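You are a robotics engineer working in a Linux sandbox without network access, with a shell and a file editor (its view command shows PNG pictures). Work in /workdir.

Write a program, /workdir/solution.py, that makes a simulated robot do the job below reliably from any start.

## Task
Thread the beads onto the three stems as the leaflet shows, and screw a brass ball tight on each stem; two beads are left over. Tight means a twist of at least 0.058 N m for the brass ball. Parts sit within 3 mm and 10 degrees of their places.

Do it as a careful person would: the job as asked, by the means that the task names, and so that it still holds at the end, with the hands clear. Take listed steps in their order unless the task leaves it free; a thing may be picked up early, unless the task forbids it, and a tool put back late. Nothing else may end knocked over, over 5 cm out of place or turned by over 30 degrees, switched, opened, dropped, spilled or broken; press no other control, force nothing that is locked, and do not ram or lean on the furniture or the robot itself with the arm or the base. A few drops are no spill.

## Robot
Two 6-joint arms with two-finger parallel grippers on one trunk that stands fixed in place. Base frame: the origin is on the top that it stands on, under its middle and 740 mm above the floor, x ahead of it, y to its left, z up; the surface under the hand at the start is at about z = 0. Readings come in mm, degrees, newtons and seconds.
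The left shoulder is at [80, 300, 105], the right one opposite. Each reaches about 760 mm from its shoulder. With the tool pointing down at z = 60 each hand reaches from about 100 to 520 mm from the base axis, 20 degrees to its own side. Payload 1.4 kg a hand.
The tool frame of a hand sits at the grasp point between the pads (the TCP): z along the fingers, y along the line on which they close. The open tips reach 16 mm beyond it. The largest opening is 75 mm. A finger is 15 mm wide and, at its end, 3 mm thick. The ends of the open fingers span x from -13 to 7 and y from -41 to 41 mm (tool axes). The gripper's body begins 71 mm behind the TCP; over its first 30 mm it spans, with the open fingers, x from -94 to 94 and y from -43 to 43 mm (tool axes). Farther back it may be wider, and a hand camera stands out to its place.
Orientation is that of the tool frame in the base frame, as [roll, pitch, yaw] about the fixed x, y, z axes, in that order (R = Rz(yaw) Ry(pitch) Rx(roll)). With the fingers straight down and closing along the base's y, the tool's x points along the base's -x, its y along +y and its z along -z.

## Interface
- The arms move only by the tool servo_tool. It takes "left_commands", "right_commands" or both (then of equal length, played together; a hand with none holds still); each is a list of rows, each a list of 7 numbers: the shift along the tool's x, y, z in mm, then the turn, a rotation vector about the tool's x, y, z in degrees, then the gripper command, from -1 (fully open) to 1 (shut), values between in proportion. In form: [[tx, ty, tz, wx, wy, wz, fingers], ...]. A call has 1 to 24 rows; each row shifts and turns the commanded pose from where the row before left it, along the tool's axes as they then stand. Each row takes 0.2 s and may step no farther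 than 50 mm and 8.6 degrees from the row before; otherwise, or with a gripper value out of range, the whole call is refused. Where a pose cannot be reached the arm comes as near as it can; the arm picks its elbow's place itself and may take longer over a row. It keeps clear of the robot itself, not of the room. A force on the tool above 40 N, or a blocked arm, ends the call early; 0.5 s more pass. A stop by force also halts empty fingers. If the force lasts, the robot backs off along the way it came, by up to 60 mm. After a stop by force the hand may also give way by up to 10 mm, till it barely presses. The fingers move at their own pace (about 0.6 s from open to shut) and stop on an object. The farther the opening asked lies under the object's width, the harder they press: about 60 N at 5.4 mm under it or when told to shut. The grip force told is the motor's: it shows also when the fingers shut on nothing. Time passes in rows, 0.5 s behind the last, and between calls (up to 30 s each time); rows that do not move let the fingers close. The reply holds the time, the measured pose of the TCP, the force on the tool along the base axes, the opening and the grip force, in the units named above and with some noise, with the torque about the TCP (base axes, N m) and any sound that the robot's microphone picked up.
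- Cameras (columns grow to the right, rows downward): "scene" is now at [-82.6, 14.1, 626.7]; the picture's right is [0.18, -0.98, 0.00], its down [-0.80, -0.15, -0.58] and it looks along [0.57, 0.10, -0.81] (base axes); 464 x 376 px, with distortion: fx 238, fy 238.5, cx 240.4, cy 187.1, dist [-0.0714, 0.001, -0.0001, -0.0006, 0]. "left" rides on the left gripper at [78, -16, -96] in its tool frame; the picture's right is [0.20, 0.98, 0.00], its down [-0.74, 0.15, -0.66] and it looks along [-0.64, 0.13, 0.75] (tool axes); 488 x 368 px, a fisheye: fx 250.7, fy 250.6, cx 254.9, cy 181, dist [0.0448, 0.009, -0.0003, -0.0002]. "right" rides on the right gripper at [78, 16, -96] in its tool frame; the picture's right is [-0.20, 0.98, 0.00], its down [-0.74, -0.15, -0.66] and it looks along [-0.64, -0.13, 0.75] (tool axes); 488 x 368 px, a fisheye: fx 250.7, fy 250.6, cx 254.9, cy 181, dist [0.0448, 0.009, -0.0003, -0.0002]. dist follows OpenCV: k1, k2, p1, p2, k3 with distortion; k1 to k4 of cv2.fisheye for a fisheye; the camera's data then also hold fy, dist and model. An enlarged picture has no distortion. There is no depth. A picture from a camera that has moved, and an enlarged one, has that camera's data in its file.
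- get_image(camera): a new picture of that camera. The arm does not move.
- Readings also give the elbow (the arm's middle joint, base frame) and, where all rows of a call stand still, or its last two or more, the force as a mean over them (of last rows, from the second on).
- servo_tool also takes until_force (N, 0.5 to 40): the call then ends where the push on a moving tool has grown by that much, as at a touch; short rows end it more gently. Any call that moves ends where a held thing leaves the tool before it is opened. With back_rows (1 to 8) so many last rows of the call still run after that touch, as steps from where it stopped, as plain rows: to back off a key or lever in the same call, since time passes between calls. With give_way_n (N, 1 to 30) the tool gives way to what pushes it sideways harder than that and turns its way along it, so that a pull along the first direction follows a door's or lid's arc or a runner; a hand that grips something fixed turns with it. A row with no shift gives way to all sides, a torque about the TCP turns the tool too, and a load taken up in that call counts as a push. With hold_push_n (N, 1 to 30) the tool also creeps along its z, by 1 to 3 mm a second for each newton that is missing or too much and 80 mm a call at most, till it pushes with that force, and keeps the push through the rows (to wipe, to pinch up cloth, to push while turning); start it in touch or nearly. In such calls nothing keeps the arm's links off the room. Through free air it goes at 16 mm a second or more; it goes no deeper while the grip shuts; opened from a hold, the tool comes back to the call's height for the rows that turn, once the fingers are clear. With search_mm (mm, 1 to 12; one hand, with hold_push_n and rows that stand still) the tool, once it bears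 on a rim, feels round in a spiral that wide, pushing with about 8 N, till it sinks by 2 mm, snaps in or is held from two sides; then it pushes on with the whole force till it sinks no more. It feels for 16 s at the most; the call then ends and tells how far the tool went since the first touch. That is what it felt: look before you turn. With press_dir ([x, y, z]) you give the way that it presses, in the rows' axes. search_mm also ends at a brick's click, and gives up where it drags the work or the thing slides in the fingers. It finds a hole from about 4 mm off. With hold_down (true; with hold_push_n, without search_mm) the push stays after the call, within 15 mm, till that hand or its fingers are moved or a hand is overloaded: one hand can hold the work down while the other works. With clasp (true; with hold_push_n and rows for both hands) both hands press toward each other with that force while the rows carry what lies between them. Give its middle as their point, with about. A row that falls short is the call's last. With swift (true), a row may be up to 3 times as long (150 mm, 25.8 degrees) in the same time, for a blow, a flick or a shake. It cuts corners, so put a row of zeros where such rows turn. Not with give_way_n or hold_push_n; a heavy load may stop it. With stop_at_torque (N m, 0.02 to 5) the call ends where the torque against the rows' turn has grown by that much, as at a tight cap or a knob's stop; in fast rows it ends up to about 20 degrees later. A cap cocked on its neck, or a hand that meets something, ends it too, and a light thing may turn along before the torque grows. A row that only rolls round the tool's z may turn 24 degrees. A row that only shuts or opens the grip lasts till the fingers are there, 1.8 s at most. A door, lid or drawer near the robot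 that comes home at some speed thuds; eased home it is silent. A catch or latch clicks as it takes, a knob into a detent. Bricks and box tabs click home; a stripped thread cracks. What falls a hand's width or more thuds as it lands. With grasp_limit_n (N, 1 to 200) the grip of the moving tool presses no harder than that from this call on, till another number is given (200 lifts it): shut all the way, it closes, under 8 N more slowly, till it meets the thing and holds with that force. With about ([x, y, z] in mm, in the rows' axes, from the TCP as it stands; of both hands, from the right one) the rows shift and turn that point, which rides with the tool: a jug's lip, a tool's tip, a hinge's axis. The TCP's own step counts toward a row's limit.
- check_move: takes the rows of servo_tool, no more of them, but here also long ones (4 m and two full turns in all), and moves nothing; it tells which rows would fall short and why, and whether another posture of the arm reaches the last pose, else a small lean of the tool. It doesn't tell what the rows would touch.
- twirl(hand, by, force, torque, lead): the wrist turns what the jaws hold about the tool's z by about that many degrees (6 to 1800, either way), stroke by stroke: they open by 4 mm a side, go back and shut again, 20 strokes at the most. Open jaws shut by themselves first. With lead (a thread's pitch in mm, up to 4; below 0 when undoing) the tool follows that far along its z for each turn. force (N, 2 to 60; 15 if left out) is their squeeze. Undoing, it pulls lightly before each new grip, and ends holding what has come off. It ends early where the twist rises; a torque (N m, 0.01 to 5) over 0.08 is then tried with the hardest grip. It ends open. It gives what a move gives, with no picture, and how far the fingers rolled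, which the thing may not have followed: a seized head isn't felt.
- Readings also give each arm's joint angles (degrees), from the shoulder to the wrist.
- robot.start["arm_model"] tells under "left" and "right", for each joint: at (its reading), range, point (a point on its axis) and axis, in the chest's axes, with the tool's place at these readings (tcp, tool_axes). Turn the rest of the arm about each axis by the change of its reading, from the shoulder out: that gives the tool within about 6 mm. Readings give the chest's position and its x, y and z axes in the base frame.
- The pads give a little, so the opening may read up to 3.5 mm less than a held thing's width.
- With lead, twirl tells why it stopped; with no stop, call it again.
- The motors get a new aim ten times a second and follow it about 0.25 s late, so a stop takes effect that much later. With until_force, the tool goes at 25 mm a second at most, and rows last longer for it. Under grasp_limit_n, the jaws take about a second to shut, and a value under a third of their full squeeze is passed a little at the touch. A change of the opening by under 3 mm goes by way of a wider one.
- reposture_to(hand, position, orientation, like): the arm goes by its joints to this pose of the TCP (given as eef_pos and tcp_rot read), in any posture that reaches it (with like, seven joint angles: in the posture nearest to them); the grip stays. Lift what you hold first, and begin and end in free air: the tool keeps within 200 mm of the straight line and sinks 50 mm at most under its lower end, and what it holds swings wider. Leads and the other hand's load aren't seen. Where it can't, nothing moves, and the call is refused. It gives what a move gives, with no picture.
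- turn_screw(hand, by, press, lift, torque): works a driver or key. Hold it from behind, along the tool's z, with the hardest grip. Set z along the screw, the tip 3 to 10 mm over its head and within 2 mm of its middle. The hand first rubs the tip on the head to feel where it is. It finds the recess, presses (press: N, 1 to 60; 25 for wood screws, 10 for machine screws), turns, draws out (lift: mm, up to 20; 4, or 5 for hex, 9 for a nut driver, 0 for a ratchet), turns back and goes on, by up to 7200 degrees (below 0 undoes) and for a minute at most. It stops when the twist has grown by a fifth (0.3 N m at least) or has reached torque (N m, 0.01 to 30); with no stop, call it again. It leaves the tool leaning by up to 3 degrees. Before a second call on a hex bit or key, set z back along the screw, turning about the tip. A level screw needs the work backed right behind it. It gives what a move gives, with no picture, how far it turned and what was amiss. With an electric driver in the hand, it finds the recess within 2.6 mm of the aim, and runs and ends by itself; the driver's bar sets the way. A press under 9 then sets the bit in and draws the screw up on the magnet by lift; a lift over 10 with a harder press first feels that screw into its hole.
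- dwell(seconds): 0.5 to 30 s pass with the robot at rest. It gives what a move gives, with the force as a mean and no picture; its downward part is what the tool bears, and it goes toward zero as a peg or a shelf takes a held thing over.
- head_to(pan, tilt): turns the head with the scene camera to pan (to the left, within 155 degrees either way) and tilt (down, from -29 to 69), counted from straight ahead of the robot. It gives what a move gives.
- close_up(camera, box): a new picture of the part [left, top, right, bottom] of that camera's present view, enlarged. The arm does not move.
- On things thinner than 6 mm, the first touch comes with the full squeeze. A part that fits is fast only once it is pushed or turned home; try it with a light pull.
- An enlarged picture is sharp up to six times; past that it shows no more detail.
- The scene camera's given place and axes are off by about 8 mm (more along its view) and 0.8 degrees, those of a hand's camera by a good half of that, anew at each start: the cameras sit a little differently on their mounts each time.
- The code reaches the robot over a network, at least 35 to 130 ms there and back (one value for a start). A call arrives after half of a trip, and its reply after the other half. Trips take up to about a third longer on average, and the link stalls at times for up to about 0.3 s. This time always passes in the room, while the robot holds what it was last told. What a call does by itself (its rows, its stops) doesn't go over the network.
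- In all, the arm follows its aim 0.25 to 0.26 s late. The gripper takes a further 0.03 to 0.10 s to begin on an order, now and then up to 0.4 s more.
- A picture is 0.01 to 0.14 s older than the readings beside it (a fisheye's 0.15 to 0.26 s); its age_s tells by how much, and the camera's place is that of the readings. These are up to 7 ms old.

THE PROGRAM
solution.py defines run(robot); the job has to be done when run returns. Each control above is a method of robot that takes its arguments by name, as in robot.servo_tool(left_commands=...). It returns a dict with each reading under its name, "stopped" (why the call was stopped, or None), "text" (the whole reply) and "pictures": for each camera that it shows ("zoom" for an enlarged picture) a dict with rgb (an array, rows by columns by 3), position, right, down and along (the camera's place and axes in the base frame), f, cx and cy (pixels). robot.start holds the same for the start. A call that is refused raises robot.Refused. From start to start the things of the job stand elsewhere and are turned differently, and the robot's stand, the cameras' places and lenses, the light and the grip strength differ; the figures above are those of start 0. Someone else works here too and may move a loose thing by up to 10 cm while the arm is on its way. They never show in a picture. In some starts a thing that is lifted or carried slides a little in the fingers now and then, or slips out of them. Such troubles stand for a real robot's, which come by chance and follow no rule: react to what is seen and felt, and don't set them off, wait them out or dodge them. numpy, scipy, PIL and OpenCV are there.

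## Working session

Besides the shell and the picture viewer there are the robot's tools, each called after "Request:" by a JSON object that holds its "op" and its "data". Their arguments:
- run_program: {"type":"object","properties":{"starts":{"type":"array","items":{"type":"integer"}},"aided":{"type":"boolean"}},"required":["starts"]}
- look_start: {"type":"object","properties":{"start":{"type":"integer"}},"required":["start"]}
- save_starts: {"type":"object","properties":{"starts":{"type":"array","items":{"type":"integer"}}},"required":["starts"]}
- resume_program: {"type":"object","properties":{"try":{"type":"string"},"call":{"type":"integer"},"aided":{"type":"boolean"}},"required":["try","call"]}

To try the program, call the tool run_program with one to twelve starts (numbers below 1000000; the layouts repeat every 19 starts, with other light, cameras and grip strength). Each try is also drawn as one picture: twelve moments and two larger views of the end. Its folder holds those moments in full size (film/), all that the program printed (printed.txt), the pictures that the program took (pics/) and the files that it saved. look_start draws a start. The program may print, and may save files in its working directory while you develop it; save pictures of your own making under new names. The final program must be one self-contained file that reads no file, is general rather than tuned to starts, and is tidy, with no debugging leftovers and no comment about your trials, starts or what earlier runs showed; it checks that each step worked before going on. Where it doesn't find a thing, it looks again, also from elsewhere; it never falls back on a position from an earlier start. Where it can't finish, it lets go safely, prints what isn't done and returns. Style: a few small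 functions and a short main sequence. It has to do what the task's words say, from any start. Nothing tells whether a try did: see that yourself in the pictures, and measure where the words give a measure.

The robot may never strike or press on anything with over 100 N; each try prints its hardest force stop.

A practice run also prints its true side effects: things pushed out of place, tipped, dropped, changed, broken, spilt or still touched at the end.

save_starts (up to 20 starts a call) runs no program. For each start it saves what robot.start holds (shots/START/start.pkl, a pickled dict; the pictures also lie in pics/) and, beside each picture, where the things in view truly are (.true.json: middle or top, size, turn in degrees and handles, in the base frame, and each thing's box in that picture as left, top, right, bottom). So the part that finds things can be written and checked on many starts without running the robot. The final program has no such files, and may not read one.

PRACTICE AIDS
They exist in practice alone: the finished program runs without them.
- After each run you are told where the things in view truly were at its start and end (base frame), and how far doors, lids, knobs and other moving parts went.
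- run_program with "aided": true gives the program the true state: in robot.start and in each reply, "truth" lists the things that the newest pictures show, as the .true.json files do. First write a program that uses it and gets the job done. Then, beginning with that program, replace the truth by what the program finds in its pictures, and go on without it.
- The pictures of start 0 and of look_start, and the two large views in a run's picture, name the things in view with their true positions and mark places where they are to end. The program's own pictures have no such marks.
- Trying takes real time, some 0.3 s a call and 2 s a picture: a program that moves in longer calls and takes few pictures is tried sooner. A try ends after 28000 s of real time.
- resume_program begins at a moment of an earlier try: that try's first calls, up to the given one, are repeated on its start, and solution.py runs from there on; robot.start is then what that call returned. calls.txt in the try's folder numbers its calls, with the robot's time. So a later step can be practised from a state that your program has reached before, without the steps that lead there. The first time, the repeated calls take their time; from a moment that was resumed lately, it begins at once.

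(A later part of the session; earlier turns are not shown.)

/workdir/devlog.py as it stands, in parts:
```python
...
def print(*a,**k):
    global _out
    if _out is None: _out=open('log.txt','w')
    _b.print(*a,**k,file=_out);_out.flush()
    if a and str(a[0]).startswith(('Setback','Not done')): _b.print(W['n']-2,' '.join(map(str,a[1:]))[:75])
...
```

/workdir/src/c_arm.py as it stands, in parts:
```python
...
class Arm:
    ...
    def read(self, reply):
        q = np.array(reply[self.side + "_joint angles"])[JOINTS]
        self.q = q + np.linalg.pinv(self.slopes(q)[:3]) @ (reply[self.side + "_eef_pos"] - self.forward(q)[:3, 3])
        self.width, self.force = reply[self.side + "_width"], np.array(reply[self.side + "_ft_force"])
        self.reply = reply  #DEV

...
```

Request:
{"op": "run_program", "data": {"starts": [215,300,301,302,303,304,305,306,307,308,309,310]}}

```text
start 215: the program ran to its end; ended at 1959 s after 936 calls; force stops 0; side effects: none; picture: runs/033_start215/film.png
truly, at the start (base frame, mm): orange disc bead middle [109.0, 144.0, 6.0], turned -52.0 degrees; teal round bead middle [254.0, -98.0, 21.0], turned -52.0 degrees; yellow barrel bead middle [392.0, -195.0, 25.0], turned -36.0 degrees; white round bead middle [352.0, -154.0, 21.0], turned -57.0 degrees; red double-cone bead middle [330.0, 193.0, 22.0], turned 28.0 degrees; blue barrel bead middle [308.0, -80.0, 25.0], turned -90.0 degrees; white cube bead middle [317.0, 327.0, 20.0], turned 63.0 degrees; red round bead middle [241.0, 292.0, 21.0], turned -162.0 degrees; teal barrel bead middle [190.0, -165.0, 13.0], turned -167.0 degrees; yellow double-cone bead middle [361.0, 245.0, 22.0], turned -90.0 degrees; teal disc bead middle [293.0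, -253.0, 6.0], turned 80.0 degrees; blue cube bead middle [308.0, 245.0, 20.0], turned -90.0 degrees; yellow round bead middle [308.0, -135.0, 21.0], turned -90.0 degrees; white disc bead middle [361.0, -80.0, 18.0], turned -90.0 degrees; orange round bead middle [393.0, 332.0, 21.0], turned 141.0 degrees; brass ball middle [212.0, 81.0, 13.0], turned 93.0 degrees
truly, at the end (base frame, mm): red double-cone bead middle [314.0, 112.0, 116.0], turned 26.0 degrees; white cube bead middle [314.0, 56.0, 69.0], turned 89.0 degrees; red round bead middle [314.0, 56.0, 86.0], turned 154.0 degrees; yellow double-cone bead middle [315.0, 56.0, 129.0], turned -131.0 degrees; blue cube bead middle [315.0, 0.0, 55.0], turned -91.0 degrees; orange round bead middle [314.0, 0.0, 100.0], turned 101.0 degrees; brass ball middle [315.0, 0.0, 122.0], turned 54.0 degrees; brass ball middle [315.0, 56.0, 151.0], turned 130.0 degrees; brass ball middle [315.0, 112.0, 139.0], turned -10.0 degrees; teal double-cone bead middle [255.0, 190.0, 22.0], turned -90.0 degrees; red barrel bead middle [255.0, -190.0, 25.0], turned -90.0 degrees

start 300: the program ran to its end; ended at 1977 s after 1045 calls; force stops 0; side effects: none; picture: runs/033_start300/film.png
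truly, at the start (base frame, mm): orange disc bead middle [133.0, 218.0, 6.0], turned 96.0 degrees; teal round bead middle [175.0, -112.0, 21.0], turned 20.0 degrees; yellow barrel bead middle [368.0, -250.0, 25.0], turned 55.0 degrees; white round bead middle [334.0, -186.0, 21.0], turned 165.0 degrees; red double-cone bead middle [247.0, 149.0, 22.0], turned 138.0 degrees; blue barrel bead middle [301.0, -136.0, 25.0], turned 141.0 degrees; white cube bead middle [277.0, 307.0, 8.0], turned -112.0 degrees; red round bead middle [177.0, 276.0, 21.0], turned -8.0 degrees; teal barrel bead middle [132.0, -167.0, 13.0], turned -20.0 degrees; yellow double-cone bead middle [392.0, 231.0, 22.0], turned -37.0 degrees; teal disc bead middle [258.0, -240.0, 18.0], turned -90.0 degrees; blue cube bead middle [258.0, 195.0, 20.0], turned -90.0 degrees; yellow round bead middle [258.0, -185.0, 21.0], turned -90.0 degrees; white disc bead middle [381.0, -71.0, 18.0], turned 86.0 degrees; orange round bead middle [353.0, 321.0, 9.0], turned 142.0 degrees; brass ball middle [144.0, -38.0, 13.0], turned 77.0 degrees
truly, at the end (base frame, mm): orange disc bead middle [265.0, 60.0, 41.0], turned 118.0 degrees; teal round bead middle [264.0, 60.0, 56.0], turned 36.0 degrees; yellow barrel bead middle [265.0, 61.0, 77.0], turned 52.0 degrees; white round bead middle [265.0, 60.0, 98.0], turned 155.0 degrees; red double-cone bead middle [265.0, 61.0, 116.0], turned 123.0 degrees; blue barrel bead middle [264.0, 4.0, 48.0], turned 168.0 degrees; white cube bead middle [265.0, 4.0, 69.0], turned -154.0 degrees; red round bead middle [265.0, 5.0, 86.0], turned -119.0 degrees; teal barrel bead middle [264.0, 5.0, 107.0], turned 8.0 degrees; yellow double-cone bead middle [265.0, 4.0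, 129.0], turned -81.0 degrees; teal disc bead middle [265.0, -52.0, 41.0], turned -34.0 degrees; blue cube bead middle [264.0, -52.0, 55.0], turned -91.0 degrees; white disc bead middle [264.0, -52.0, 86.0], turned 73.0 degrees; orange round bead middle [265.0, -52.0, 100.0], turned 91.0 degrees; brass ball middle [265.0, -52.0, 122.0], turned -71.0 degrees; brass ball middle [265.0, 4.0, 151.0], turned 61.0 degrees

start 301: the program ran to its end; ended at 1891 s after 930 calls; force stops 0; side effects: none; picture: runs/033_start301/film.png
truly, at the start (base frame, mm): orange disc bead middle [180.0, 210.0, 18.0], turned -165.0 degrees; teal round bead middle [191.0, -151.0, 21.0], turned -31.0 degrees; yellow barrel bead middle [371.0, -290.0, 25.0], turned 89.0 degrees; white round bead middle [419.0, -226.0, 21.0], turned -149.0 degrees; red double-cone bead middle [248.0, 97.0, 22.0], turned -75.0 degrees; blue barrel bead middle [258.0, -180.0, 25.0], turned -90.0 degrees; white cube bead middle [227.0, 267.0, 8.0], turned 147.0 degrees; red round bead middle [176.0, 266.0, 9.0], turned 147.0 degrees; teal barrel bead middle [205.0, -235.0, 25.0], turned -90.0 degrees; yellow double-cone bead middle [400.0, 194.0, 22.0], turned 41.0 degrees; teal disc bead middle [268.0, -301.0, 18.0], turned -169.0 degrees; blue cube bead middle [258.0, 145.0, 20.0], turned -90.0 degrees; yellow round bead middle [258.0, -235.0, 21.0], turned -90.0 degrees; white disc bead middle [412.0, -160.0, 18.0], turned -81.0 degrees; orange round bead middle [339.0, 268.0, 9.0], turned 50.0 degrees; brass ball middle [354.0, -149.0, 25.0], turned 21.0 degrees
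truly, at the end (base frame, mm): orange disc bead middle [264.0, 10.0, 41.0], turned 163.0 degrees; teal round bead middle [264.0, 10.0, 56.0], turned -23.0 degrees; yellow barrel bead middle [264.0, 9.0, 77.0], turned 96.0 degrees; white round bead middle [263.0, 10.0, 98.0], turned -150.0 degrees; red double-cone bead middle [263.0, 10.0, 116.0], turned -86.0 degrees; white cube bead middle [264.0, -47.0, 69.0], turned 59.0 degrees; red round bead middle [263.0, -46.0, 86.0], turned -157.0 degrees; teal barrel bead middle [263.0, -46.0, 107.0], turned -52.0 degrees; yellow double-cone bead middle [263.0, -46.0, 129.0], turned -1.0 degrees; teal disc bead middle [263.0, -102.0, 41.0], turned -114.0 degrees; blue cube bead middle [264.0, -101.0, 55.0], turned -48.0 degrees; white disc bead middle [263.0, -103.0, 86.0], turned -92.0 degrees; orange round bead middle [263.0, -102.0, 100.0], turned -65.0 degrees; brass ball middle [264.0, 10.0, 139.0], turned -13.0 degrees; brass ball middle [264.0, -46.0, 151.0], turned 179.0 degrees; brass ball middle [263.0, -102.0, 122.0], turned -87.0 degrees

start 302: the program ran to its end; ended at 1917 s after 1009 calls; force stops 0; side effects: none; picture: runs/033_start302/film.png
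truly, at the start (base frame, mm): orange disc bead middle [205.0, 145.0, 18.0], turned -90.0 degrees; teal round bead middle [183.0, -126.0, 21.0], turned -148.0 degrees; yellow barrel bead middle [367.0, -325.0, 25.0], turned 59.0 degrees; white round bead middle [321.0, -255.0, 21.0], turned -72.0 degrees; red double-cone bead middle [265.0, 98.0, 22.0], turned -36.0 degrees; blue barrel bead middle [252.0, -163.0, 25.0], turned 125.0 degrees; white cube bead middle [258.0, 200.0, 20.0], turned -90.0 degrees; red round bead middle [203.0, 274.0, 9.0], turned -138.0 degrees; teal barrel bead middle [185.0, -237.0, 25.0], turned -109.0 degrees; yellow double-cone bead middle [353.0, 181.0, 22.0], turned 60.0 degrees; teal disc bead middle [229.0, -327.0, 18.0], turned -88.0 degrees; blue cube bead middle [258.0, 145.0, 20.0], turned -90.0 degrees; yellow round bead middle [268.0, -217.0, 21.0], turned -47.0 degrees; white disc bead middle [311.0, -180.0, 18.0], turned -90.0 degrees; orange round bead middle [394.0, 231.0, 21.0], turned -45.0 degrees; brass ball middle [417.0, 138.0, 25.0], turned 86.0 degrees
truly, at the end (base frame, mm): red double-cone bead middle [264.0, 10.0, 116.0], turned 30.0 degrees; white cube bead middle [264.0, -46.0, 69.0], turned 179.0 degrees; yellow double-cone bead middle [265.0, -46.0, 129.0], turned 27.0 degrees; blue cube bead middle [265.0, -102.0, 55.0], turned -100.0 degrees; orange round bead middle [264.0, -102.0, 100.0], turned -119.0 degrees; brass ball middle [265.0, -46.0, 151.0], turned 33.0 degrees; brass ball middle [265.0, 10.0, 139.0], turned 138.0 degrees; brass ball middle [265.0, -102.0, 122.0], turned -173.0 degrees; red barrel bead middle [205.0, -290.0, 25.0], turned -90.0 degrees

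start 303: the program ran to its end; ended at 1910 s after 1122 calls; force stops 0; side effects: none; picture: runs/033_start303/film.png
truly, at the start (base frame, mm): orange disc bead middle [179.0, 219.0, 18.0], turned -167.0 degrees; teal round bead middle [205.0, -130.0, 21.0], turned -90.0 degrees; yellow barrel bead middle [399.0, -268.0, 25.0], turned -117.0 degrees; white round bead middle [429.0, -199.0, 21.0], turned -111.0 degrees; red double-cone bead middle [258.0, 140.0, 22.0], turned -90.0 degrees; blue barrel bead middle [258.0, -130.0, 25.0], turned -90.0 degrees; white cube bead middle [285.0, 279.0, 20.0], turned 38.0 degrees; red round bead middle [140.0, 276.0, 9.0], turned 125.0 degrees; teal barrel bead middle [205.0, -185.0, 25.0], turned -90.0 degrees; yellow double-cone bead middle [311.0, 195.0, 22.0], turned -90.0 degrees; teal disc bead middle [258.0, -240.0, 18.0], turned -90.0 degrees; blue cube bead middle [234.0, 246.0, 20.0], turned 5.0 degrees; yellow round bead middle [258.0, -185.0, 21.0], turned -90.0 degrees; white disc bead middle [350.0, -109.0, 18.0], turned -93.0 degrees; orange round bead middle [345.0, 262.0, 21.0], turned -90.0 degrees; brass ball middle [422.0, -78.0, 25.0], turned -136.0 degrees
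truly, at the end (base frame, mm): teal round bead middle [264.0, 59.0, 56.0], turned -74.0 degrees; red double-cone bead middle [264.0, 59.0, 116.0], turned -124.0 degrees; white cube bead middle [263.0, 4.0, 69.0], turned -3.0 degrees; red round bead middle [263.0, 4.0, 86.0], turned 125.0 degrees; teal barrel bead middle [263.0, 4.0, 107.0], turned -32.0 degrees; yellow double-cone bead middle [263.0, 4.0, 129.0], turned -142.0 degrees; blue cube bead middle [263.0, -52.0, 55.0], turned -2.0 degrees; white disc bead middle [262.0, -53.0, 86.0], turned -147.0 degrees; orange round bead middle [262.0, -52.0, 100.0], turned -122.0 degrees; brass ball middle [263.0, -52.0, 122.0], turned -160.0 degrees; brass ball middle [263.0, 4.0, 151.0], turned -119.0 degrees; brass ball middle [264.0, 60.0, 139.0], turned -55.0 degrees; red barrel bead middle [205.0, -240.0, 25.0], turned -90.0 degrees; teal double-cone bead middle [205.0, 140.0, 22.0], turned -90.0 degrees

start 304: the program ran to its end; ended at 1826 s after 902 calls; force stops 0; side effects: none; picture: runs/033_start304/film.png
truly, at the start (base frame, mm): orange disc bead middle [255.0, 145.0, 18.0], turned -90.0 degrees; teal round bead middle [179.0, -167.0, 9.0], turned 103.0 degrees; yellow barrel bead middle [449.0, -285.0, 25.0], turned 148.0 degrees; white round bead middle [398.0, -245.0, 21.0], turned -123.0 degrees; red double-cone bead middle [294.0, 108.0, 22.0], turned -169.0 degrees; blue barrel bead middle [308.0, -180.0, 25.0], turned -90.0 degrees; white cube bead middle [312.0, 286.0, 8.0], turned 131.0 degrees; red round bead middle [231.0, 204.0, 21.0], turned -177.0 degrees; teal barrel bead middle [225.0, -233.0, 25.0], turned 24.0 degrees; yellow double-cone bead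 middle [394.0, 156.0, 22.0], turned 9.0 degrees; teal disc bead middle [343.0, -275.0, 18.0], turned -115.0 degrees; blue cube bead middle [335.0, 176.0, 20.0], turned -101.0 degrees; yellow round bead middle [278.0, -237.0, 21.0], turned 23.0 degrees; white disc bead middle [361.0, -180.0, 18.0], turned -90.0 degrees; orange round bead middle [363.0, 241.0, 21.0], turned -86.0 degrees; brass ball middle [188.0, -47.0, 13.0], turned 0.0 degrees
truly, at the end (base frame, mm): orange disc bead middle [315.0, 11.0, 41.0], turned -121.0 degrees; teal round bead middle [315.0, 10.0, 56.0], turned 121.0 degrees; yellow barrel bead middle [315.0, 11.0, 77.0], turned 152.0 degrees; white round bead middle [315.0, 10.0, 98.0], turned -124.0 degrees; red double-cone bead middle [316.0, 10.0, 116.0], turned 167.0 degrees; white cube bead middle [315.0, -45.0, 69.0], turned -179.0 degrees; red round bead middle [314.0, -45.0, 86.0], turned 151.0 degrees; teal barrel bead middle [315.0, -45.0, 107.0], turned 60.0 degrees; yellow double-cone bead middle [315.0, -45.0, 129.0], turned -22.0 degrees; teal disc bead middle [315.0, -102.0, 41.0], turned -76.0 degrees; blue cube bead middle [315.0, -102.0, 55.0], turned -91.0 degrees; white disc bead middle [315.0, -102.0, 86.0], turned -111.0 degrees; orange round bead middle [315.0, -102.0, 100.0], turned -176.0 degrees; brass ball middle [315.0, -102.0, 122.0], turned -33.0 degrees; brass ball middle [315.0, 10.0, 139.0], turned -144.0 degrees; brass ball middle [315.0, -46.0, 151.0], turned 175.0 degrees

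start 305: the program ran to its end; ended at 2069 s after 982 calls; force stops 0; side effects: none; picture: runs/033_start305/film.png
truly, at the start (base frame, mm): orange disc bead middle [255.0, 245.0, 18.0], turned -90.0 degrees; teal round bead middle [206.0, 8.0, 9.0], turned 123.0 degrees; yellow barrel bead middle [368.0, -184.0, 25.0], turned -73.0 degrees; white round bead middle [361.0, -135.0, 21.0], turned -90.0 degrees; red double-cone bead middle [308.0, 190.0, 22.0], turned -90.0 degrees; blue barrel bead middle [308.0, -80.0, 25.0], turned -90.0 degrees; white cube bead middle [314.0, 367.0, 8.0], turned -169.0 degrees; red round bead middle [243.0, 384.0, 9.0], turned 101.0 degrees; teal barrel bead middle [233.0, -130.0, 25.0], turned -11.0 degrees; yellow double-cone bead middle [389.0, 217.0, 22.0], turned 89.0 degrees; teal disc bead middle [308.0, -190.0, 18.0], turned -90.0 degrees; blue cube bead middle [286.0, 283.0, 20.0], turned -142.0 degrees; yellow round bead middle [308.0, -135.0, 21.0], turned -90.0 degrees; white disc bead middle [361.0, -80.0, 18.0], turned -90.0 degrees; orange round bead middle [388.0, 378.0, 9.0], turned 18.0 degrees; brass ball middle [254.0, 8.0, 25.0], turned -6.0 degrees
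truly, at the end (base frame, mm): orange disc bead middle [314.0, 112.0, 41.0], turned -162.0 degrees; teal round bead middle [314.0, 112.0, 56.0], turned 119.0 degrees; yellow barrel bead middle [314.0, 112.0, 77.0], turned -73.0 degrees; white round bead middle [314.0, 112.0, 98.0], turned -129.0 degrees; red double-cone bead middle [314.0, 112.0, 116.0], turned -102.0 degrees; white cube bead middle [315.0, 56.0, 69.0], turned 91.0 degrees; red round bead middle [315.0, 56.0, 86.0], turned 89.0 degrees; teal barrel bead middle [315.0, 56.0, 107.0], turned 16.0 degrees; yellow double-cone bead middle [315.0, 55.0, 129.0], turned 46.0 degrees; blue cube bead middle [314.0, 0.0, 55.0], turned 180.0 degrees; white disc bead middle [314.0, 0.0, 86.0], turned -99.0 degrees; orange round bead middle [314.0, 0.0, 100.0], turned -14.0 degrees; brass ball middle [314.0, 112.0, 139.0], turned -14.0 degrees; brass ball middle [315.0, 0.0, 122.0], turned -145.0 degrees; brass ball middle [315.0, 56.0, 151.0], turned 147.0 degrees; teal double-cone bead middle [255.0, 190.0, 22.0], turned -90.0 degrees

start 306: the program ran to its end; ended at 1933 s after 948 calls; force stops 0; side effects: none; picture: runs/033_start306/film.png
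truly, at the start (base frame, mm): orange disc bead middle [108.0, 131.0, 6.0], turned -117.0 degrees; teal round bead middle [260.0, -151.0, 21.0], turned 11.0 degrees; yellow barrel bead middle [468.0, -220.0, 25.0], turned 4.0 degrees; white round bead middle [430.0, -171.0, 21.0], turned 89.0 degrees; red double-cone bead middle [308.0, 140.0, 22.0], turned -90.0 degrees; blue barrel bead middle [308.0, -130.0, 25.0], turned -90.0 degrees; white cube bead middle [295.0, 318.0, 8.0], turned 126.0 degrees; red round bead middle [234.0, 335.0, 9.0], turned 114.0 degrees; teal barrel bead middle [255.0, -185.0, 25.0], turned -90.0 degrees; yellow double-cone bead middle [361.0, 195.0, 22.0], turned -90.0 degrees; teal disc bead middle [321.0, -244.0, 18.0], turned 101.0 degrees; blue cube bead middle [281.0, 222.0, 20.0], turned 146.0 degrees; yellow round bead middle [308.0, -185.0, 21.0], turned -90.0 degrees; white disc bead middle [403.0, -80.0, 18.0], turned -171.0 degrees; orange round bead middle [340.0, 253.0, 21.0], turned 36.0 degrees; brass ball middle [381.0, 80.0, 25.0], turned -104.0 degrees
truly, at the end (base frame, mm): orange disc bead middle [314.0, 60.0, 41.0], turned -120.0 degrees; teal round bead middle [314.0, 60.0, 56.0], turned -29.0 degrees; yellow barrel bead middle [314.0, 60.0, 77.0], turned 3.0 degrees; white round bead middle [315.0, 61.0, 98.0], turned 101.0 degrees; red double-cone bead middle [315.0, 60.0, 116.0], turned -100.0 degrees; blue barrel bead middle [314.0, 5.0, 48.0], turned -87.0 degrees; white cube bead middle [314.0, 5.0, 69.0], turned 178.0 degrees; red round bead middle [314.0, 5.0, 86.0], turned 112.0 degrees; teal barrel bead middle [314.0, 4.0, 107.0], turned -41.0 degrees; yellow double-cone bead middle [314.0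, 4.0, 129.0], turned -122.0 degrees; teal disc bead middle [314.0, -51.0, 41.0], turned 150.0 degrees; blue cube bead middle [315.0, -51.0, 55.0], turned 176.0 degrees; white disc bead middle [314.0, -52.0, 86.0], turned 135.0 degrees; orange round bead middle [314.0, -51.0, 100.0], turned 1.0 degrees; brass ball middle [314.0, -51.0, 122.0], turned 147.0 degrees; brass ball middle [315.0, 61.0, 139.0], turned 170.0 degrees

start 307: the program ran to its end; ended at 1949 s after 1044 calls; force stops 0; side effects: none; picture: runs/033_start307/film.png
truly, at the start (base frame, mm): orange disc bead middle [212.0, 166.0, 11.0], turned 13.0 degrees; teal round bead middle [234.0, 18.0, 21.0], turned -49.0 degrees; yellow barrel bead middle [412.0, -173.0, 25.0], turned 54.0 degrees; white round bead middle [356.0, -119.0, 21.0], turned 6.0 degrees; red double-cone bead middle [315.0, 199.0, 22.0], turned -139.0 degrees; blue barrel bead middle [308.0, -80.0, 25.0], turned -90.0 degrees; white cube bead middle [272.0, 331.0, 20.0], turned 116.0 degrees; red round bead middle [176.0, 309.0, 9.0], turned 123.0 degrees; teal barrel bead middle [209.0, -127.0, 13.0], turned 110.0 degrees; yellow double-cone bead middle [402.0, 278.0, 22.0], turned 0.0 degrees; teal disc bead middle [308.0, -190.0, 18.0], turned -90.0 degrees; blue cube bead middle [308.0, 245.0, 20.0], turned -90.0 degrees; yellow round bead middle [273.0, -119.0, 21.0], turned 115.0 degrees; white disc bead middle [392.0, -14.0, 18.0], turned -41.0 degrees; orange round bead middle [396.0, 357.0, 9.0], turned 53.0 degrees; brass ball middle [446.0, 156.0, 25.0], turned -120.0 degrees
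truly, at the end (base frame, mm): orange disc bead middle [315.0, 111.0, 41.0], turned -149.0 degrees; teal round bead middle [315.0, 111.0, 56.0], turned -35.0 degrees; yellow barrel bead middle [314.0, 111.0, 77.0], turned 94.0 degrees; white round bead middle [314.0, 111.0, 98.0], turned 27.0 degrees; red double-cone bead middle [314.0, 111.0, 116.0], turned -76.0 degrees; white cube bead middle [315.0, 55.0, 69.0], turned 89.0 degrees; red round bead middle [315.0, 55.0, 86.0], turned 69.0 degrees; teal barrel bead middle [316.0, 55.0, 107.0], turned 99.0 degrees; yellow double-cone bead middle [315.0, 56.0, 129.0], turned -4.0 degrees; teal disc bead middle [316.0, -1.0, 41.0], turned -59.0 degrees; blue cube bead middle [316.0, -1.0, 55.0], turned -89.0 degrees; white disc bead middle [315.0, -1.0, 86.0], turned -120.0 degrees; orange round bead middle [316.0, -1.0, 100.0], turned -35.0 degrees; brass ball middle [315.0, 55.0, 151.0], turned -161.0 degrees; brass ball middle [315.0, 111.0, 139.0], turned 111.0 degrees; brass ball middle [316.0, -1.0, 122.0], turned -29.0 degrees

start 308: the program ran to its end; ended at 1972 s after 927 calls; force stops 0; side effects: none; picture: runs/033_start308/film.png
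truly, at the start (base frame, mm): orange disc bead middle [213.0, 222.0, 12.0], turned 107.0 degrees; teal round bead middle [251.0, -12.0, 21.0], turned 95.0 degrees; yellow barrel bead middle [401.0, -234.0, 25.0], turned -18.0 degrees; white round bead middle [361.0, -185.0, 21.0], turned -90.0 degrees; red double-cone bead middle [322.0, 161.0, 22.0], turned -12.0 degrees; blue barrel bead middle [324.0, -114.0, 25.0], turned 92.0 degrees; white cube bead middle [343.0, 317.0, 8.0], turned 108.0 degrees; red round bead middle [245.0, 289.0, 21.0], turned 37.0 degrees; teal barrel bead middle [255.0, -185.0, 25.0], turned -90.0 degrees; yellow double-cone bead middle [430.0, 212.0, 22.0], turned 150.0 degrees; teal disc bead middle [303.0, -224.0, 18.0], turned 12.0 degrees; blue cube bead middle [308.0, 195.0, 20.0], turned -90.0 degrees; yellow round bead middle [292.0, -163.0, 21.0], turned -127.0 degrees; white disc bead middle [457.0, -73.0, 18.0], turned -81.0 degrees; orange round bead middle [418.0, 271.0, 21.0], turned 147.0 degrees; brass ball middle [438.0, 164.0, 25.0], turned 153.0 degrees
truly, at the end (base frame, mm): orange disc bead middle [314.0, 61.0, 41.0], turned 175.0 degrees; teal round bead middle [314.0, 60.0, 56.0], turned 85.0 degrees; yellow barrel bead middle [315.0, 60.0, 77.0], turned 13.0 degrees; white round bead middle [314.0, 60.0, 98.0], turned -90.0 degrees; red double-cone bead middle [314.0, 61.0, 116.0], turned 36.0 degrees; blue barrel bead middle [314.0, 5.0, 48.0], turned 52.0 degrees; white cube bead middle [315.0, 5.0, 69.0], turned 177.0 degrees; red round bead middle [315.0, 5.0, 86.0], turned -3.0 degrees; teal barrel bead middle [315.0, 5.0, 107.0], turned -51.0 degrees; yellow double-cone bead middle [315.0, 5.0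, 129.0], turned 123.0 degrees; teal disc bead middle [315.0, -52.0, 41.0], turned 65.0 degrees; blue cube bead middle [315.0, -52.0, 55.0], turned -89.0 degrees; white disc bead middle [315.0, -52.0, 86.0], turned -94.0 degrees; orange round bead middle [315.0, -52.0, 100.0], turned 114.0 degrees; brass ball middle [315.0, -51.0, 122.0], turned 116.0 degrees; brass ball middle [314.0, 61.0, 139.0], turned 65.0 degrees

start 309: the program ran to its end; ended at 1991 s after 1088 calls; force stops 0; side effects: none; picture: runs/033_start309/film.png
truly, at the start (base frame, mm): orange disc bead middle [180.0, 201.0, 18.0], turned 87.0 degrees; teal round bead middle [183.0, -147.0, 21.0], turned -6.0 degrees; yellow barrel bead middle [329.0, -287.0, 25.0], turned 38.0 degrees; white round bead middle [311.0, -235.0, 21.0], turned -90.0 degrees; red double-cone bead middle [235.0, 134.0, 22.0], turned 92.0 degrees; blue barrel bead middle [258.0, -180.0, 25.0], turned -90.0 degrees; white cube bead middle [236.0, 266.0, 8.0], turned 153.0 degrees; red round bead middle [119.0, 230.0, 9.0], turned 118.0 degrees; teal barrel bead middle [111.0, -234.0, 13.0], turned -61.0 degrees; yellow double-cone bead middle [313.0, 224.0, 22.0], turned 118.0 degrees; teal disc bead middle [261.0, -308.0, 18.0], turned -78.0 degrees; blue cube bead middle [266.0, 173.0, 20.0], turned 27.0 degrees; yellow round bead middle [271.0, -216.0, 21.0], turned 92.0 degrees; white disc bead middle [311.0, -180.0, 18.0], turned -90.0 degrees; orange round bead middle [293.0, 296.0, 9.0], turned 162.0 degrees; brass ball middle [418.0, 6.0, 25.0], turned 18.0 degrees
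truly, at the end (base frame, mm): teal round bead middle [264.0, 10.0, 56.0], turned 9.0 degrees; yellow barrel bead middle [264.0, 10.0, 77.0], turned 37.0 degrees; white round bead middle [264.0, 10.0, 98.0], turned -90.0 degrees; red double-cone bead middle [264.0, 11.0, 116.0], turned 68.0 degrees; white cube bead middle [263.0, -45.0, 69.0], turned 87.0 degrees; red round bead middle [264.0, -46.0, 86.0], turned 154.0 degrees; teal barrel bead middle [264.0, -45.0, 107.0], turned -123.0 degrees; yellow double-cone bead middle [264.0, -45.0, 129.0], turned 43.0 degrees; teal disc bead middle [264.0, -101.0, 41.0], turned -23.0 degrees; blue cube bead middle [263.0, -102.0, 55.0], turned 0.0 degrees; white disc bead middle [263.0, -102.0, 86.0], turned -101.0 degrees; orange round bead middle [264.0, -101.0, 100.0], turned 47.0 degrees; brass ball middle [264.0, 10.0, 139.0], turned -11.0 degrees; brass ball middle [264.0, -46.0, 151.0], turned 9.0 degrees; brass ball middle [263.0, -102.0, 122.0], turned 34.0 degrees; red barrel bead middle [205.0, -290.0, 25.0], turned -90.0 degrees

start 310: the program ran to its end; ended at 2002 s after 1013 calls; force stops 0; side effects: none; picture: runs/033_start310/film.png
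truly, at the start (base frame, mm): orange disc bead middle [109.0, 144.0, 6.0], turned -52.0 degrees; teal round bead middle [254.0, -98.0, 21.0], turned -52.0 degrees; yellow barrel bead middle [392.0, -195.0, 25.0], turned -36.0 degrees; white round bead middle [352.0, -154.0, 21.0], turned -57.0 degrees; red double-cone bead middle [330.0, 193.0, 22.0], turned 28.0 degrees; blue barrel bead middle [308.0, -80.0, 25.0], turned -90.0 degrees; white cube bead middle [317.0, 327.0, 20.0], turned 63.0 degrees; red round bead middle [241.0, 292.0, 21.0], turned -162.0 degrees; teal barrel bead middle [190.0, -165.0, 13.0], turned -167.0 degrees; yellow double-cone bead middle [361.0, 245.0, 22.0], turned -90.0 degrees; teal disc bead middle [293.0, -253.0, 6.0], turned 80.0 degrees; blue cube bead middle [308.0, 245.0, 20.0], turned -90.0 degrees; yellow round bead middle [308.0, -135.0, 21.0], turned -90.0 degrees; white disc bead middle [361.0, -80.0, 18.0], turned -90.0 degrees; orange round bead middle [393.0, 332.0, 21.0], turned 141.0 degrees; brass ball middle [212.0, 81.0, 13.0], turned 93.0 degrees
truly, at the end (base frame, mm): orange disc bead middle [315.0, 111.0, 41.0], turned -55.0 degrees; teal round bead middle [314.0, 112.0, 56.0], turned -13.0 degrees; yellow barrel bead middle [315.0, 111.0, 77.0], turned 23.0 degrees; white round bead middle [315.0, 111.0, 98.0], turned -49.0 degrees; red double-cone bead middle [314.0, 111.0, 116.0], turned 27.0 degrees; white cube bead middle [315.0, 55.0, 69.0], turned 90.0 degrees; red round bead middle [315.0, 55.0, 86.0], turned 158.0 degrees; teal barrel bead middle [315.0, 55.0, 107.0], turned -120.0 degrees; yellow double-cone bead middle [315.0, 55.0, 129.0], turned -141.0 degrees; teal disc bead middle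 [316.0, -1.0, 41.0], turned 161.0 degrees; blue cube bead middle [316.0, -1.0, 55.0], turned -90.0 degrees; white disc bead middle [316.0, -1.0, 86.0], turned -101.0 degrees; orange round bead middle [316.0, -1.0, 100.0], turned 101.0 degrees; brass ball middle [316.0, -1.0, 122.0], turned 47.0 degrees; brass ball middle [315.0, 55.0, 151.0], turned 96.0 degrees; brass ball middle [315.0, 111.0, 139.0], turned -27.0 degrees
```

```bash
cd /workdir && cat keep.sh && sh keep.sh; for d in runs/033_*; do echo "== $d"; cat $d/printed.txt; done; ls runs/033_start300; head -c 1500 runs/033_start300/calls.txt; echo; tail -5 runs/033_start300/calls.txt | cut -c1-400; cmp solution.py final_v1.py && echo same
```

```text
for r in runs/*/; do r=${r%/}; if [ -d $r/pics ] && [ ! -d $r/kept ]; then cp -al $r/pics $r/kept; fi; done
== runs/033_start215
== runs/033_start300
== runs/033_start301
== runs/033_start302
== runs/033_start303
== runs/033_start304
== runs/033_start305
== runs/033_start306
== runs/033_start307
== runs/033_start308
== runs/033_start309
== runs/033_start310
calls.txt
film
film.png
kept
pics
printed.txt
solution.py
1 1.1 s head_to
2 1.9 s reposture_to
3 5.7 s servo_tool
4 6.4 s reposture_to
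5 10.2 s servo_tool
6 10.2 s get_image
7 10.3 s close_up
8 10.3 s close_up
9 10.4 s close_up
10 10.4 s close_up
11 10.5 s close_up
12 10.5 s close_up
13 10.6 s close_up
14 10.6 s close_up
15 10.7 s close_up
16 12.7 s close_up
17 29.8 s reposture_to
18 32.4 s servo_tool
19 34.3 s servo_tool
20 35.5 s servo_tool
21 35.5 s close_up
22 36.5 s servo_tool
23 36.6 s close_up
24 37.4 s reposture_to
25 38.2 s servo_tool
26 41.5 s servo_tool
27 41.5 s close_up
28 42.4 s reposture_to
29 44.0 s servo_tool
30 46.0 s servo_tool
31 46.0 s close_up
32 46.9 s reposture_to
33 48.0 s servo_tool
34 52.0 s servo_tool
35 52.0 s close_up
36 52.9 s reposture_to
37 55.7 s servo_tool
38 55.7 s close_up
39 56.6 s reposture_to
40 62.0 s servo_tool
41 62.7 s reposture_to
42 65.1 s servo_tool
43 67.1 s servo_tool
44 68.0 s servo_tool
45 68.1 s close_up
46 69.1 s servo_tool
47 69.1 s close_up
48 69.9 s reposture_to
49 70.7 s servo_tool
50 72.9 s servo_tool
51 74.8 s servo_tool
52 75.0 s close_up
53 75.9 s reposture_to
54 76.7 s servo_tool
55 78.2 s servo_tool
56 80.4 s servo_tool
57 80.4 s close_up
58 81.3 s reposture_to
59 82.5 s servo_tool
60 86.6 s servo_tool
61 86.6 s close_up
62 87.5 s reposture_to
63 90.1 s servo_tool
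64 90.1 s close_up
65 91.0 s reposture_to
66 92.3 s servo_tool
67 94.3 s servo_tool
68 94.3 s close_up
69 95.2 s reposture_to
70 96.0 s servo_tool
71 98.5 s servo_tool
72 98.6 s close_up
73 99.5 s reposture_to

1041 1968.8 s close_up
1042 1969.8 s reposture_to
1043 1970.7 s servo_tool
1044 1976.0 s servo_tool
1045 1976.8 s servo_tool
same
```

View /workdir/runs/033_start302/film.png

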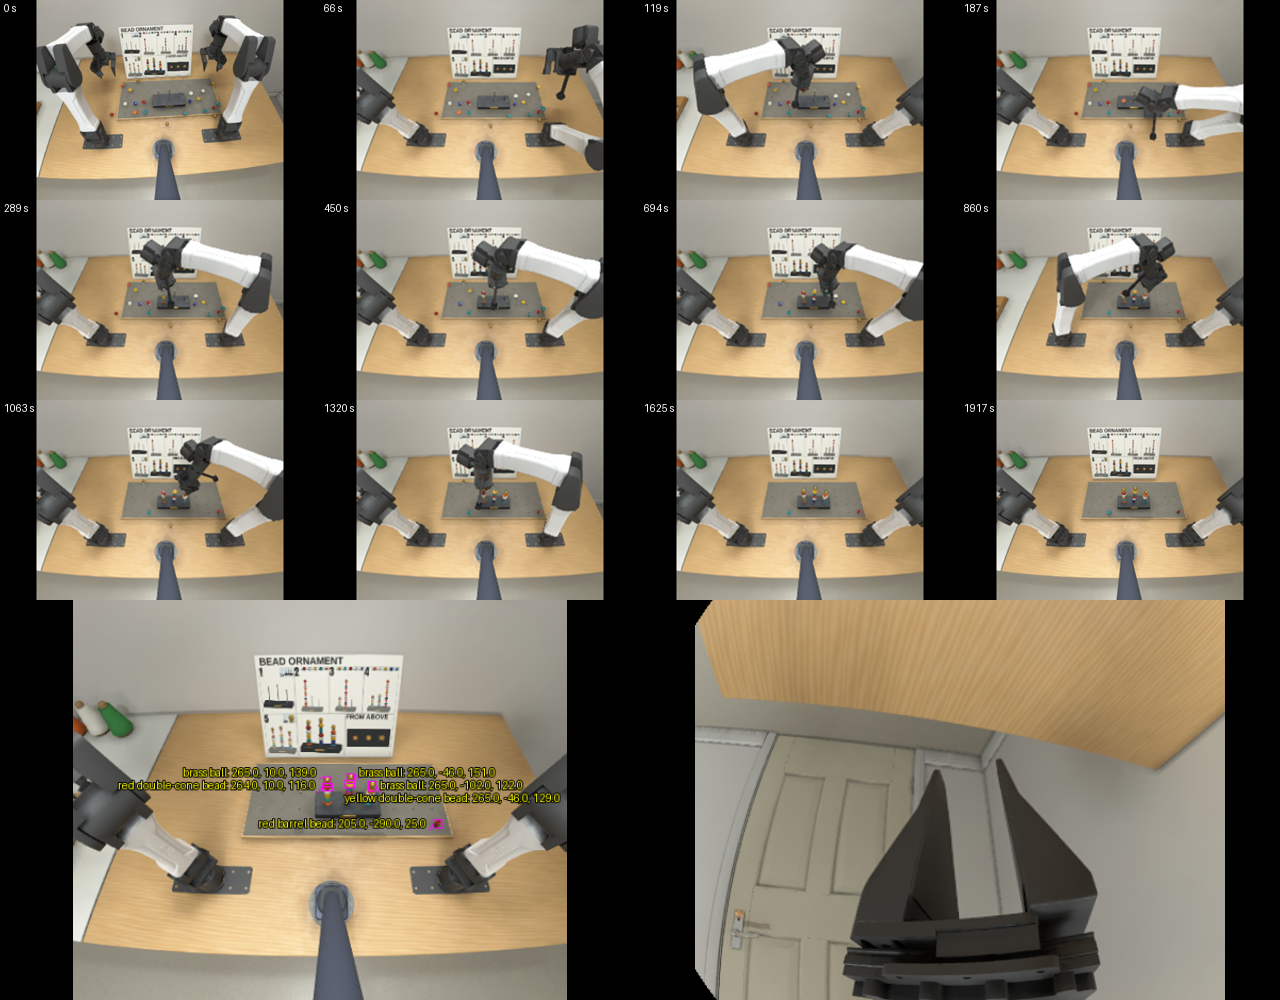

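```bash
cd /workdir && cat mont.py; for d in runs/033_*; do echo $d surveys $(grep -c get_image $d/calls.txt) $(ls $d/kept/*_zoom.png | sort -V | tail -2 | tr '\n' ' '); done; F=$(for d in runs/033_*; do ls $d/kept/*_zoom.png | sort -V | tail -2 | head -1; done); python3 mont.py v/a.png 4 0.6 $F; python3 -c "
import cv2;print(cv2.imread('v/a.png').shape)"
```

```text
import sys,cv2,numpy as np
def mont(files,out,cols=3,scale=1.0):
    ims=[cv2.imread(f) if isinstance(f,str) else f for f in files]
    if scale!=1: ims=[cv2.resize(i,None,fx=scale,fy=scale,interpolation=cv2.INTER_CUBIC if scale>1 else cv2.INTER_AREA) for i in ims]
    h=max(i.shape[0] for i in ims);w=max(i.shape[1] for i in ims)
    rows=(len(ims)+cols-1)//cols
    M=np.zeros((rows*h,cols*w,3),np.uint8)
    for k,i in enumerate(ims):
        M[k//cols*h:k//cols*h+i.shape[0],k%cols*w:k%cols*w+i.shape[1]]=i
        if isinstance(files[k],str): cv2.putText(M,files[k].split('/')[-1][:-4],(k%cols*w+3,k//cols*h+14),0,0.45,(255,0,255),1)
    cv2.imwrite(out,M)
if __name__=='__main__':
    mont(sys.argv[4:],sys.argv[1],int(sys.argv[2]),float(sys.argv[3]))
runs/033_start215 surveys 2 runs/033_start215/kept/996_zoom.png runs/033_start215/kept/997_zoom.png
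runs/033_start300 surveys 1 runs/033_start300/kept/1107_zoom.png runs/033_start300/kept/1108_zoom.png
runs/033_start301 surveys 1 runs/033_start301/kept/992_zoom.png runs/033_start301/kept/993_zoom.png
runs/033_start302 surveys 2 runs/033_start302/kept/1071_zoom.png runs/033_start302/kept/1072_zoom.png
runs/033_start303 surveys 1 runs/033_start303/kept/1183_zoom.png runs/033_start303/kept/1184_zoom.png
runs/033_start304 surveys 1 runs/033_start304/kept/962_zoom.png runs/033_start304/kept/963_zoom.png
runs/033_start305 surveys 1 runs/033_start305/kept/1043_zoom.png runs/033_start305/kept/1044_zoom.png
runs/033_start306 surveys 1 runs/033_start306/kept/1007_zoom.png runs/033_start306/kept/1008_zoom.png
runs/033_start307 surveys 1 runs/033_start307/kept/1104_zoom.png runs/033_start307/kept/1105_zoom.png
runs/033_start308 surveys 1 runs/033_start308/kept/988_zoom.png runs/033_start308/kept/989_zoom.png
runs/033_start309 surveys 1 runs/033_start309/kept/1151_zoom.png runs/033_start309/kept/1152_zoom.png
runs/033_start310 surveys 3 runs/033_start310/kept/1073_zoom.png runs/033_start310/kept/1074_zoom.png
(879, 1172, 3)
```

View /workdir/v/a.png

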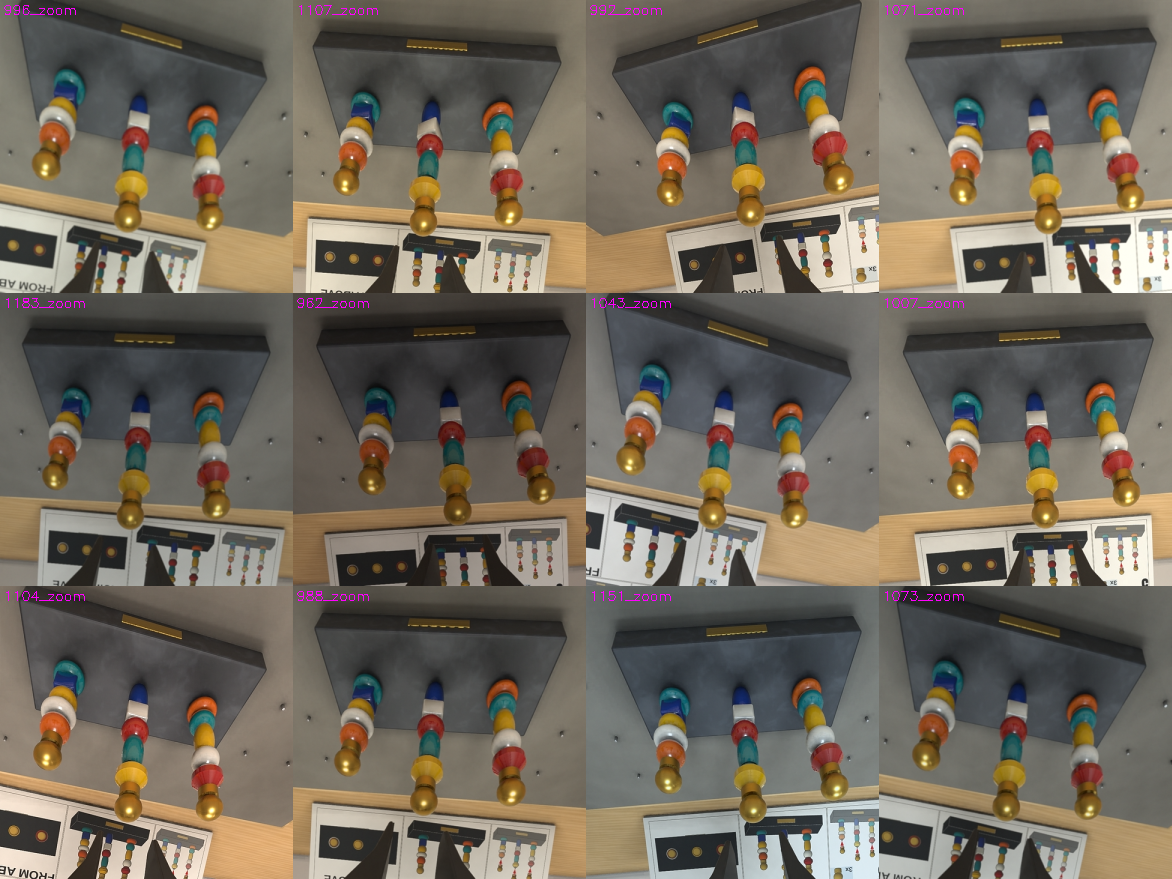

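```bash
cd /workdir && for s in 215 302 310; do echo == $s; grep get_image runs/033_start$s/calls.txt; ls runs/033_start$s/kept | grep scene.png; done; echo; for s in 209 226; do grep -B0 "turned\|strokes" runs/032_start$s/log.txt | awk '/strokes/{if(a)print a"\n"b"\n"c"\n"d; print; a=b=c=d=""; next}{a=b;b=c;c=d;d=$0}END{print a"\n"b"\n"c"\n"d}' | cut -c1-150; done; cat devlog.py
```

```text
== 215
6 10.8 s get_image
766 1525.4 s get_image
000_scene.png
007_scene.png
826_scene.png
== 302
6 10.3 s get_image
379 592.2 s get_image
000_scene.png
007_scene.png
423_scene.png
== 310
6 10.4 s get_image
288 443.4 s get_image
818 1543.0 s get_image
000_scene.png
007_scene.png
325_scene.png
878_scene.png

  strokes right -20 0
   turned 35 [-0.01 -0.1   9.37] [-0.04, 0.03, -0.02]
--
   turned 18 [-0.24  0.19  9.69] [-0.04, 0.05, 0.09]
--
  strokes right -10 10
   turned 32 [1.04 1.01 9.5 ] [-0.01, 0.03, -0.01]
--
   turned 17 [ 0.91  0.18 11.19] [-0.05, 0.02, -0.02]
--
  strokes right -20 10
--
   turned 39 [-0.49  0.31  9.26] [-0.02, -0.05, -0.02]
--
   turned 8 [ 0.33 -0.93  9.77] [-0.11, 0.04, 0.12]
  strokes right -10 0
   turned 27 [-0.11 -0.73 10.21] [-0.09, 0.03, 0.03]
--
   turned 17 [-0.15 -0.7   9.98] [0.0, 0.05, 0.03]
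--
  strokes right 0 10
   turned 5 [ 1.    1.23 10.44] [-0.02, 0.01, 0.11]
--
   check_move right hand would fall short: row 18 (row 18: the arm would meet the robot's body; short by 11.0 mm and 1.0 degrees; no clear posture rea
--
  strokes right -10 10
--
   turned 24 [ 0.45  0.81 10.58] [-0.06, 0.0, 0.05]
--
   turned 5 [ 0.63  1.28 10.05] [-0.06, 0.02, 0.04]
# ---- practice-only recording wrapper ----
import builtins as _b, pickle as _pk, time as _t, traceback as _tb
_out=None
def print(*a,**k):
    global _out
    if _out is None: _out=open('log.txt','w')
    _b.print(*a,**k,file=_out);_out.flush()
    if a and str(a[0]).startswith(('Setback','Not done')): _b.print(W['n']-2,' '.join(map(str,a[1:]))[:75])
class _Rec:
    def __init__(s,r):
        s._r=r;s.start=r.start;s.Refused=r.Refused;s.n=0;s.f=open('calls.pkl','wb');s._put('start',{},r.start)
    def _put(s,name,k,r):
        d={a:b for a,b in r.items() if a!='pictures'}
        d['pictures']={c:{a:b for a,b in p.items() if a!='rgb'} for c,p in r.get('pictures',{}).items()}
        _pk.dump((s.n,name,k,d),s.f);s.f.flush()
    def __getattr__(s,name):
        f=getattr(s._r,name)
        def g(**k):
            r=f(**k);s.n+=1;s.truth=r.get('truth',[]);s._put(name,k,r)
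            for l in r.get('text','').splitlines():
                if 'sound' in l.lower() or 'heard' in l.lower() or 'microphone' in l.lower(): print('   SOUND',l)
            return r
        return g
_run=run
def run(robot):
    global REC
    t=_t.time();REC=_Rec(robot)
    try: _run(REC)
    except Exception: print(_tb.format_exc());_b.print(_tb.format_exc()[-600:])
    _b.print('real s',round(_t.time()-t),_t.strftime('%H:%M:%S'))
```

```bash
cd /workdir && python3 - <<'E'
import glob,re
for f in sorted(glob.glob('runs/032_*/log.txt')):
    seq=[];cur=None
    L=open(f).read().splitlines()
    for i,l in enumerate(L):
        if l.startswith('  strokes'): cur=[];seq.append(cur)
        if l.startswith('   turned'): cur.append(l.split()[1]+('*' if 'stopped' in L[i-1] else ''))
    for c in seq: print(f[5:17],len(c),' '.join(c))
E
grep -h "SOUND" runs/032_*/log.txt | sed 's/[0-9.]\+//g' | sort | uniq -c | sort -rn | head; grep -h "stopped:" runs/032_*/log.txt | sed 's/[0-9.]\+//g' | sort | uniq -c | sort -rn | cut -c1-220 | head -5
python3 mont.py v/a.png 3 1.6 runs/033_start215/kept/007_scene.png runs/033_start215/kept/826_scene.png runs/033_start302/kept/007_scene.png runs/033_start302/kept/423_scene.png runs/033_start310/kept/325_scene.png runs/033_start310/kept/878_scene.png
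```

```text
032_start209 20 120 120 119 119 119 119 119 119 119 119 120 120 120 120 119 119 119 119 35* 18*
032_start209 20 119 120 119 120 120 120 119 120 120 120 120 119 120 119 120 119 120 119 32* 17*
032_start209 20 119 119 119 119 119 119 119 119 119 119 119 119 119 120 119 119 119 119 39* 8*
032_start210 20 120 119 120 120 120 120 120 120 119 119 120 120 120 120 119 119 119 120 23* 4*
032_start210 20 120 120 120 120 120 120 120 120 120 120 120 120 120 120 120 120 120 120 19* 4*
032_start210 20 120 119 119 119 120 119 120 119 119 120 119 120 119 120 119 119 120 120 23* 6*
032_start211 20 120 120 120 120 120 120 119 120 119 120 120 120 120 119 120 119 120 120 25* 6*
032_start211 20 120 119 119 120 120 120 119 120 120 119 119 120 120 120 120 120 120 119 27* 5*
032_start211 20 119 120 120 120 119 120 120 120 119 120 120 120 119 119 119 120 119 120 22* 4*
032_start213 20 120 119 120 120 119 119 120 120 120 119 119 119 120 120 119 119 120 119 28* 18*
032_start213 20 119 120 120 120 119 119 119 119 119 119 120 119 119 120 120 120 119 119 29* 14*
032_start213 22 119 119 120 119 120 119 120 120 119 119 119 120 120 120 120 120 120 120 29* 119 4* 4*
032_start216 20 120 119 120 120 119 119 120 119 119 120 119 120 119 119 119 120 119 120 29* 14*
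032_start216 20 119 119 119 119 120 119 120 119 120 119 119 119 119 119 120 119 119 119 30* 5*
032_start216 20 120 120 120 120 120 119 120 120 120 119 119 120 120 120 119 120 120 120 22* 15*
032_start217 20 119 120 120 119 120 120 120 120 120 119 120 119 120 120 120 120 120 120 20* 5*
032_start217 20 120 120 120 120 120 120 120 120 120 120 120 120 120 120 120 120 120 120 23* 5*
032_start217 20 120 119 119 120 119 120 120 120 120 120 120 119 119 120 120 119 120 120 21* 6*
032_start218 20 119 120 120 120 120 120 120 120 119 120 119 119 120 120 120 120 120 120 28* 5*
032_start218 20 120 119 120 120 119 120 120 119 120 120 119 119 120 120 119 120 119 119 24* 5*
032_start218 20 120 120 119 120 119 119 119 120 119 119 120 119 120 120 119 119 120 120 31* 5*
032_start221 20 120 120 120 120 120 120 119 119 120 120 120 119 120 120 120 120 120 119 26* 9*
032_start221 20 120 120 120 120 119 120 120 119 120 119 120 120 120 120 119 119 120 120 20* 19*
032_start221 20 120 120 119 120 120 120 120 119 119 120 120 119 119 120 120 119 119 120 27* 7*
032_start224 20 119 119 119 119 119 119 120 120 120 120 119 119 119 120 120 120 119 120 27* 8*
032_start224 20 120 119 119 119 119 120 119 119 120 119 120 119 119 119 119 119 119 120 26* 16*
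032_start224 20 119 119 120 119 119 119 119 119 119 119 120 120 119 120 119 119 120 120 34* 6*
032_start225 20 120 120 120 120 119 119 119 120 119 119 120 119 119 120 120 119 119 120 27* 27*
032_start225 20 120 119 120 119 120 120 119 119 119 119 120 120 119 119 120 119 120 119 24* 8*
032_start225 21 120 119 120 120 119 120 120 120 119 120 119 119 120 120 120 120 120 119 119 15* 5*
032_start226 20 120 120 120 120 120 120 120 120 120 120 120 120 119 120 120 119 119 120 27* 17*
032_start226 20 120 120 120 120 120 120 120 120 120 120 120 120 120 120 120 120 120 120 17* 5*
032_start226 20 120 120 120 120 119 119 120 119 119 120 120 120 120 119 119 119 120 119 24* 5*
     13    SOUND heard: thud
     38    stopped: stopped in row  (right hand): the torque grew by the amount asked; the commanded pose is now the measured one
     29    stopped: stopped in row  (left hand): the torque grew by the amount asked; the commanded pose is now the measured one
```

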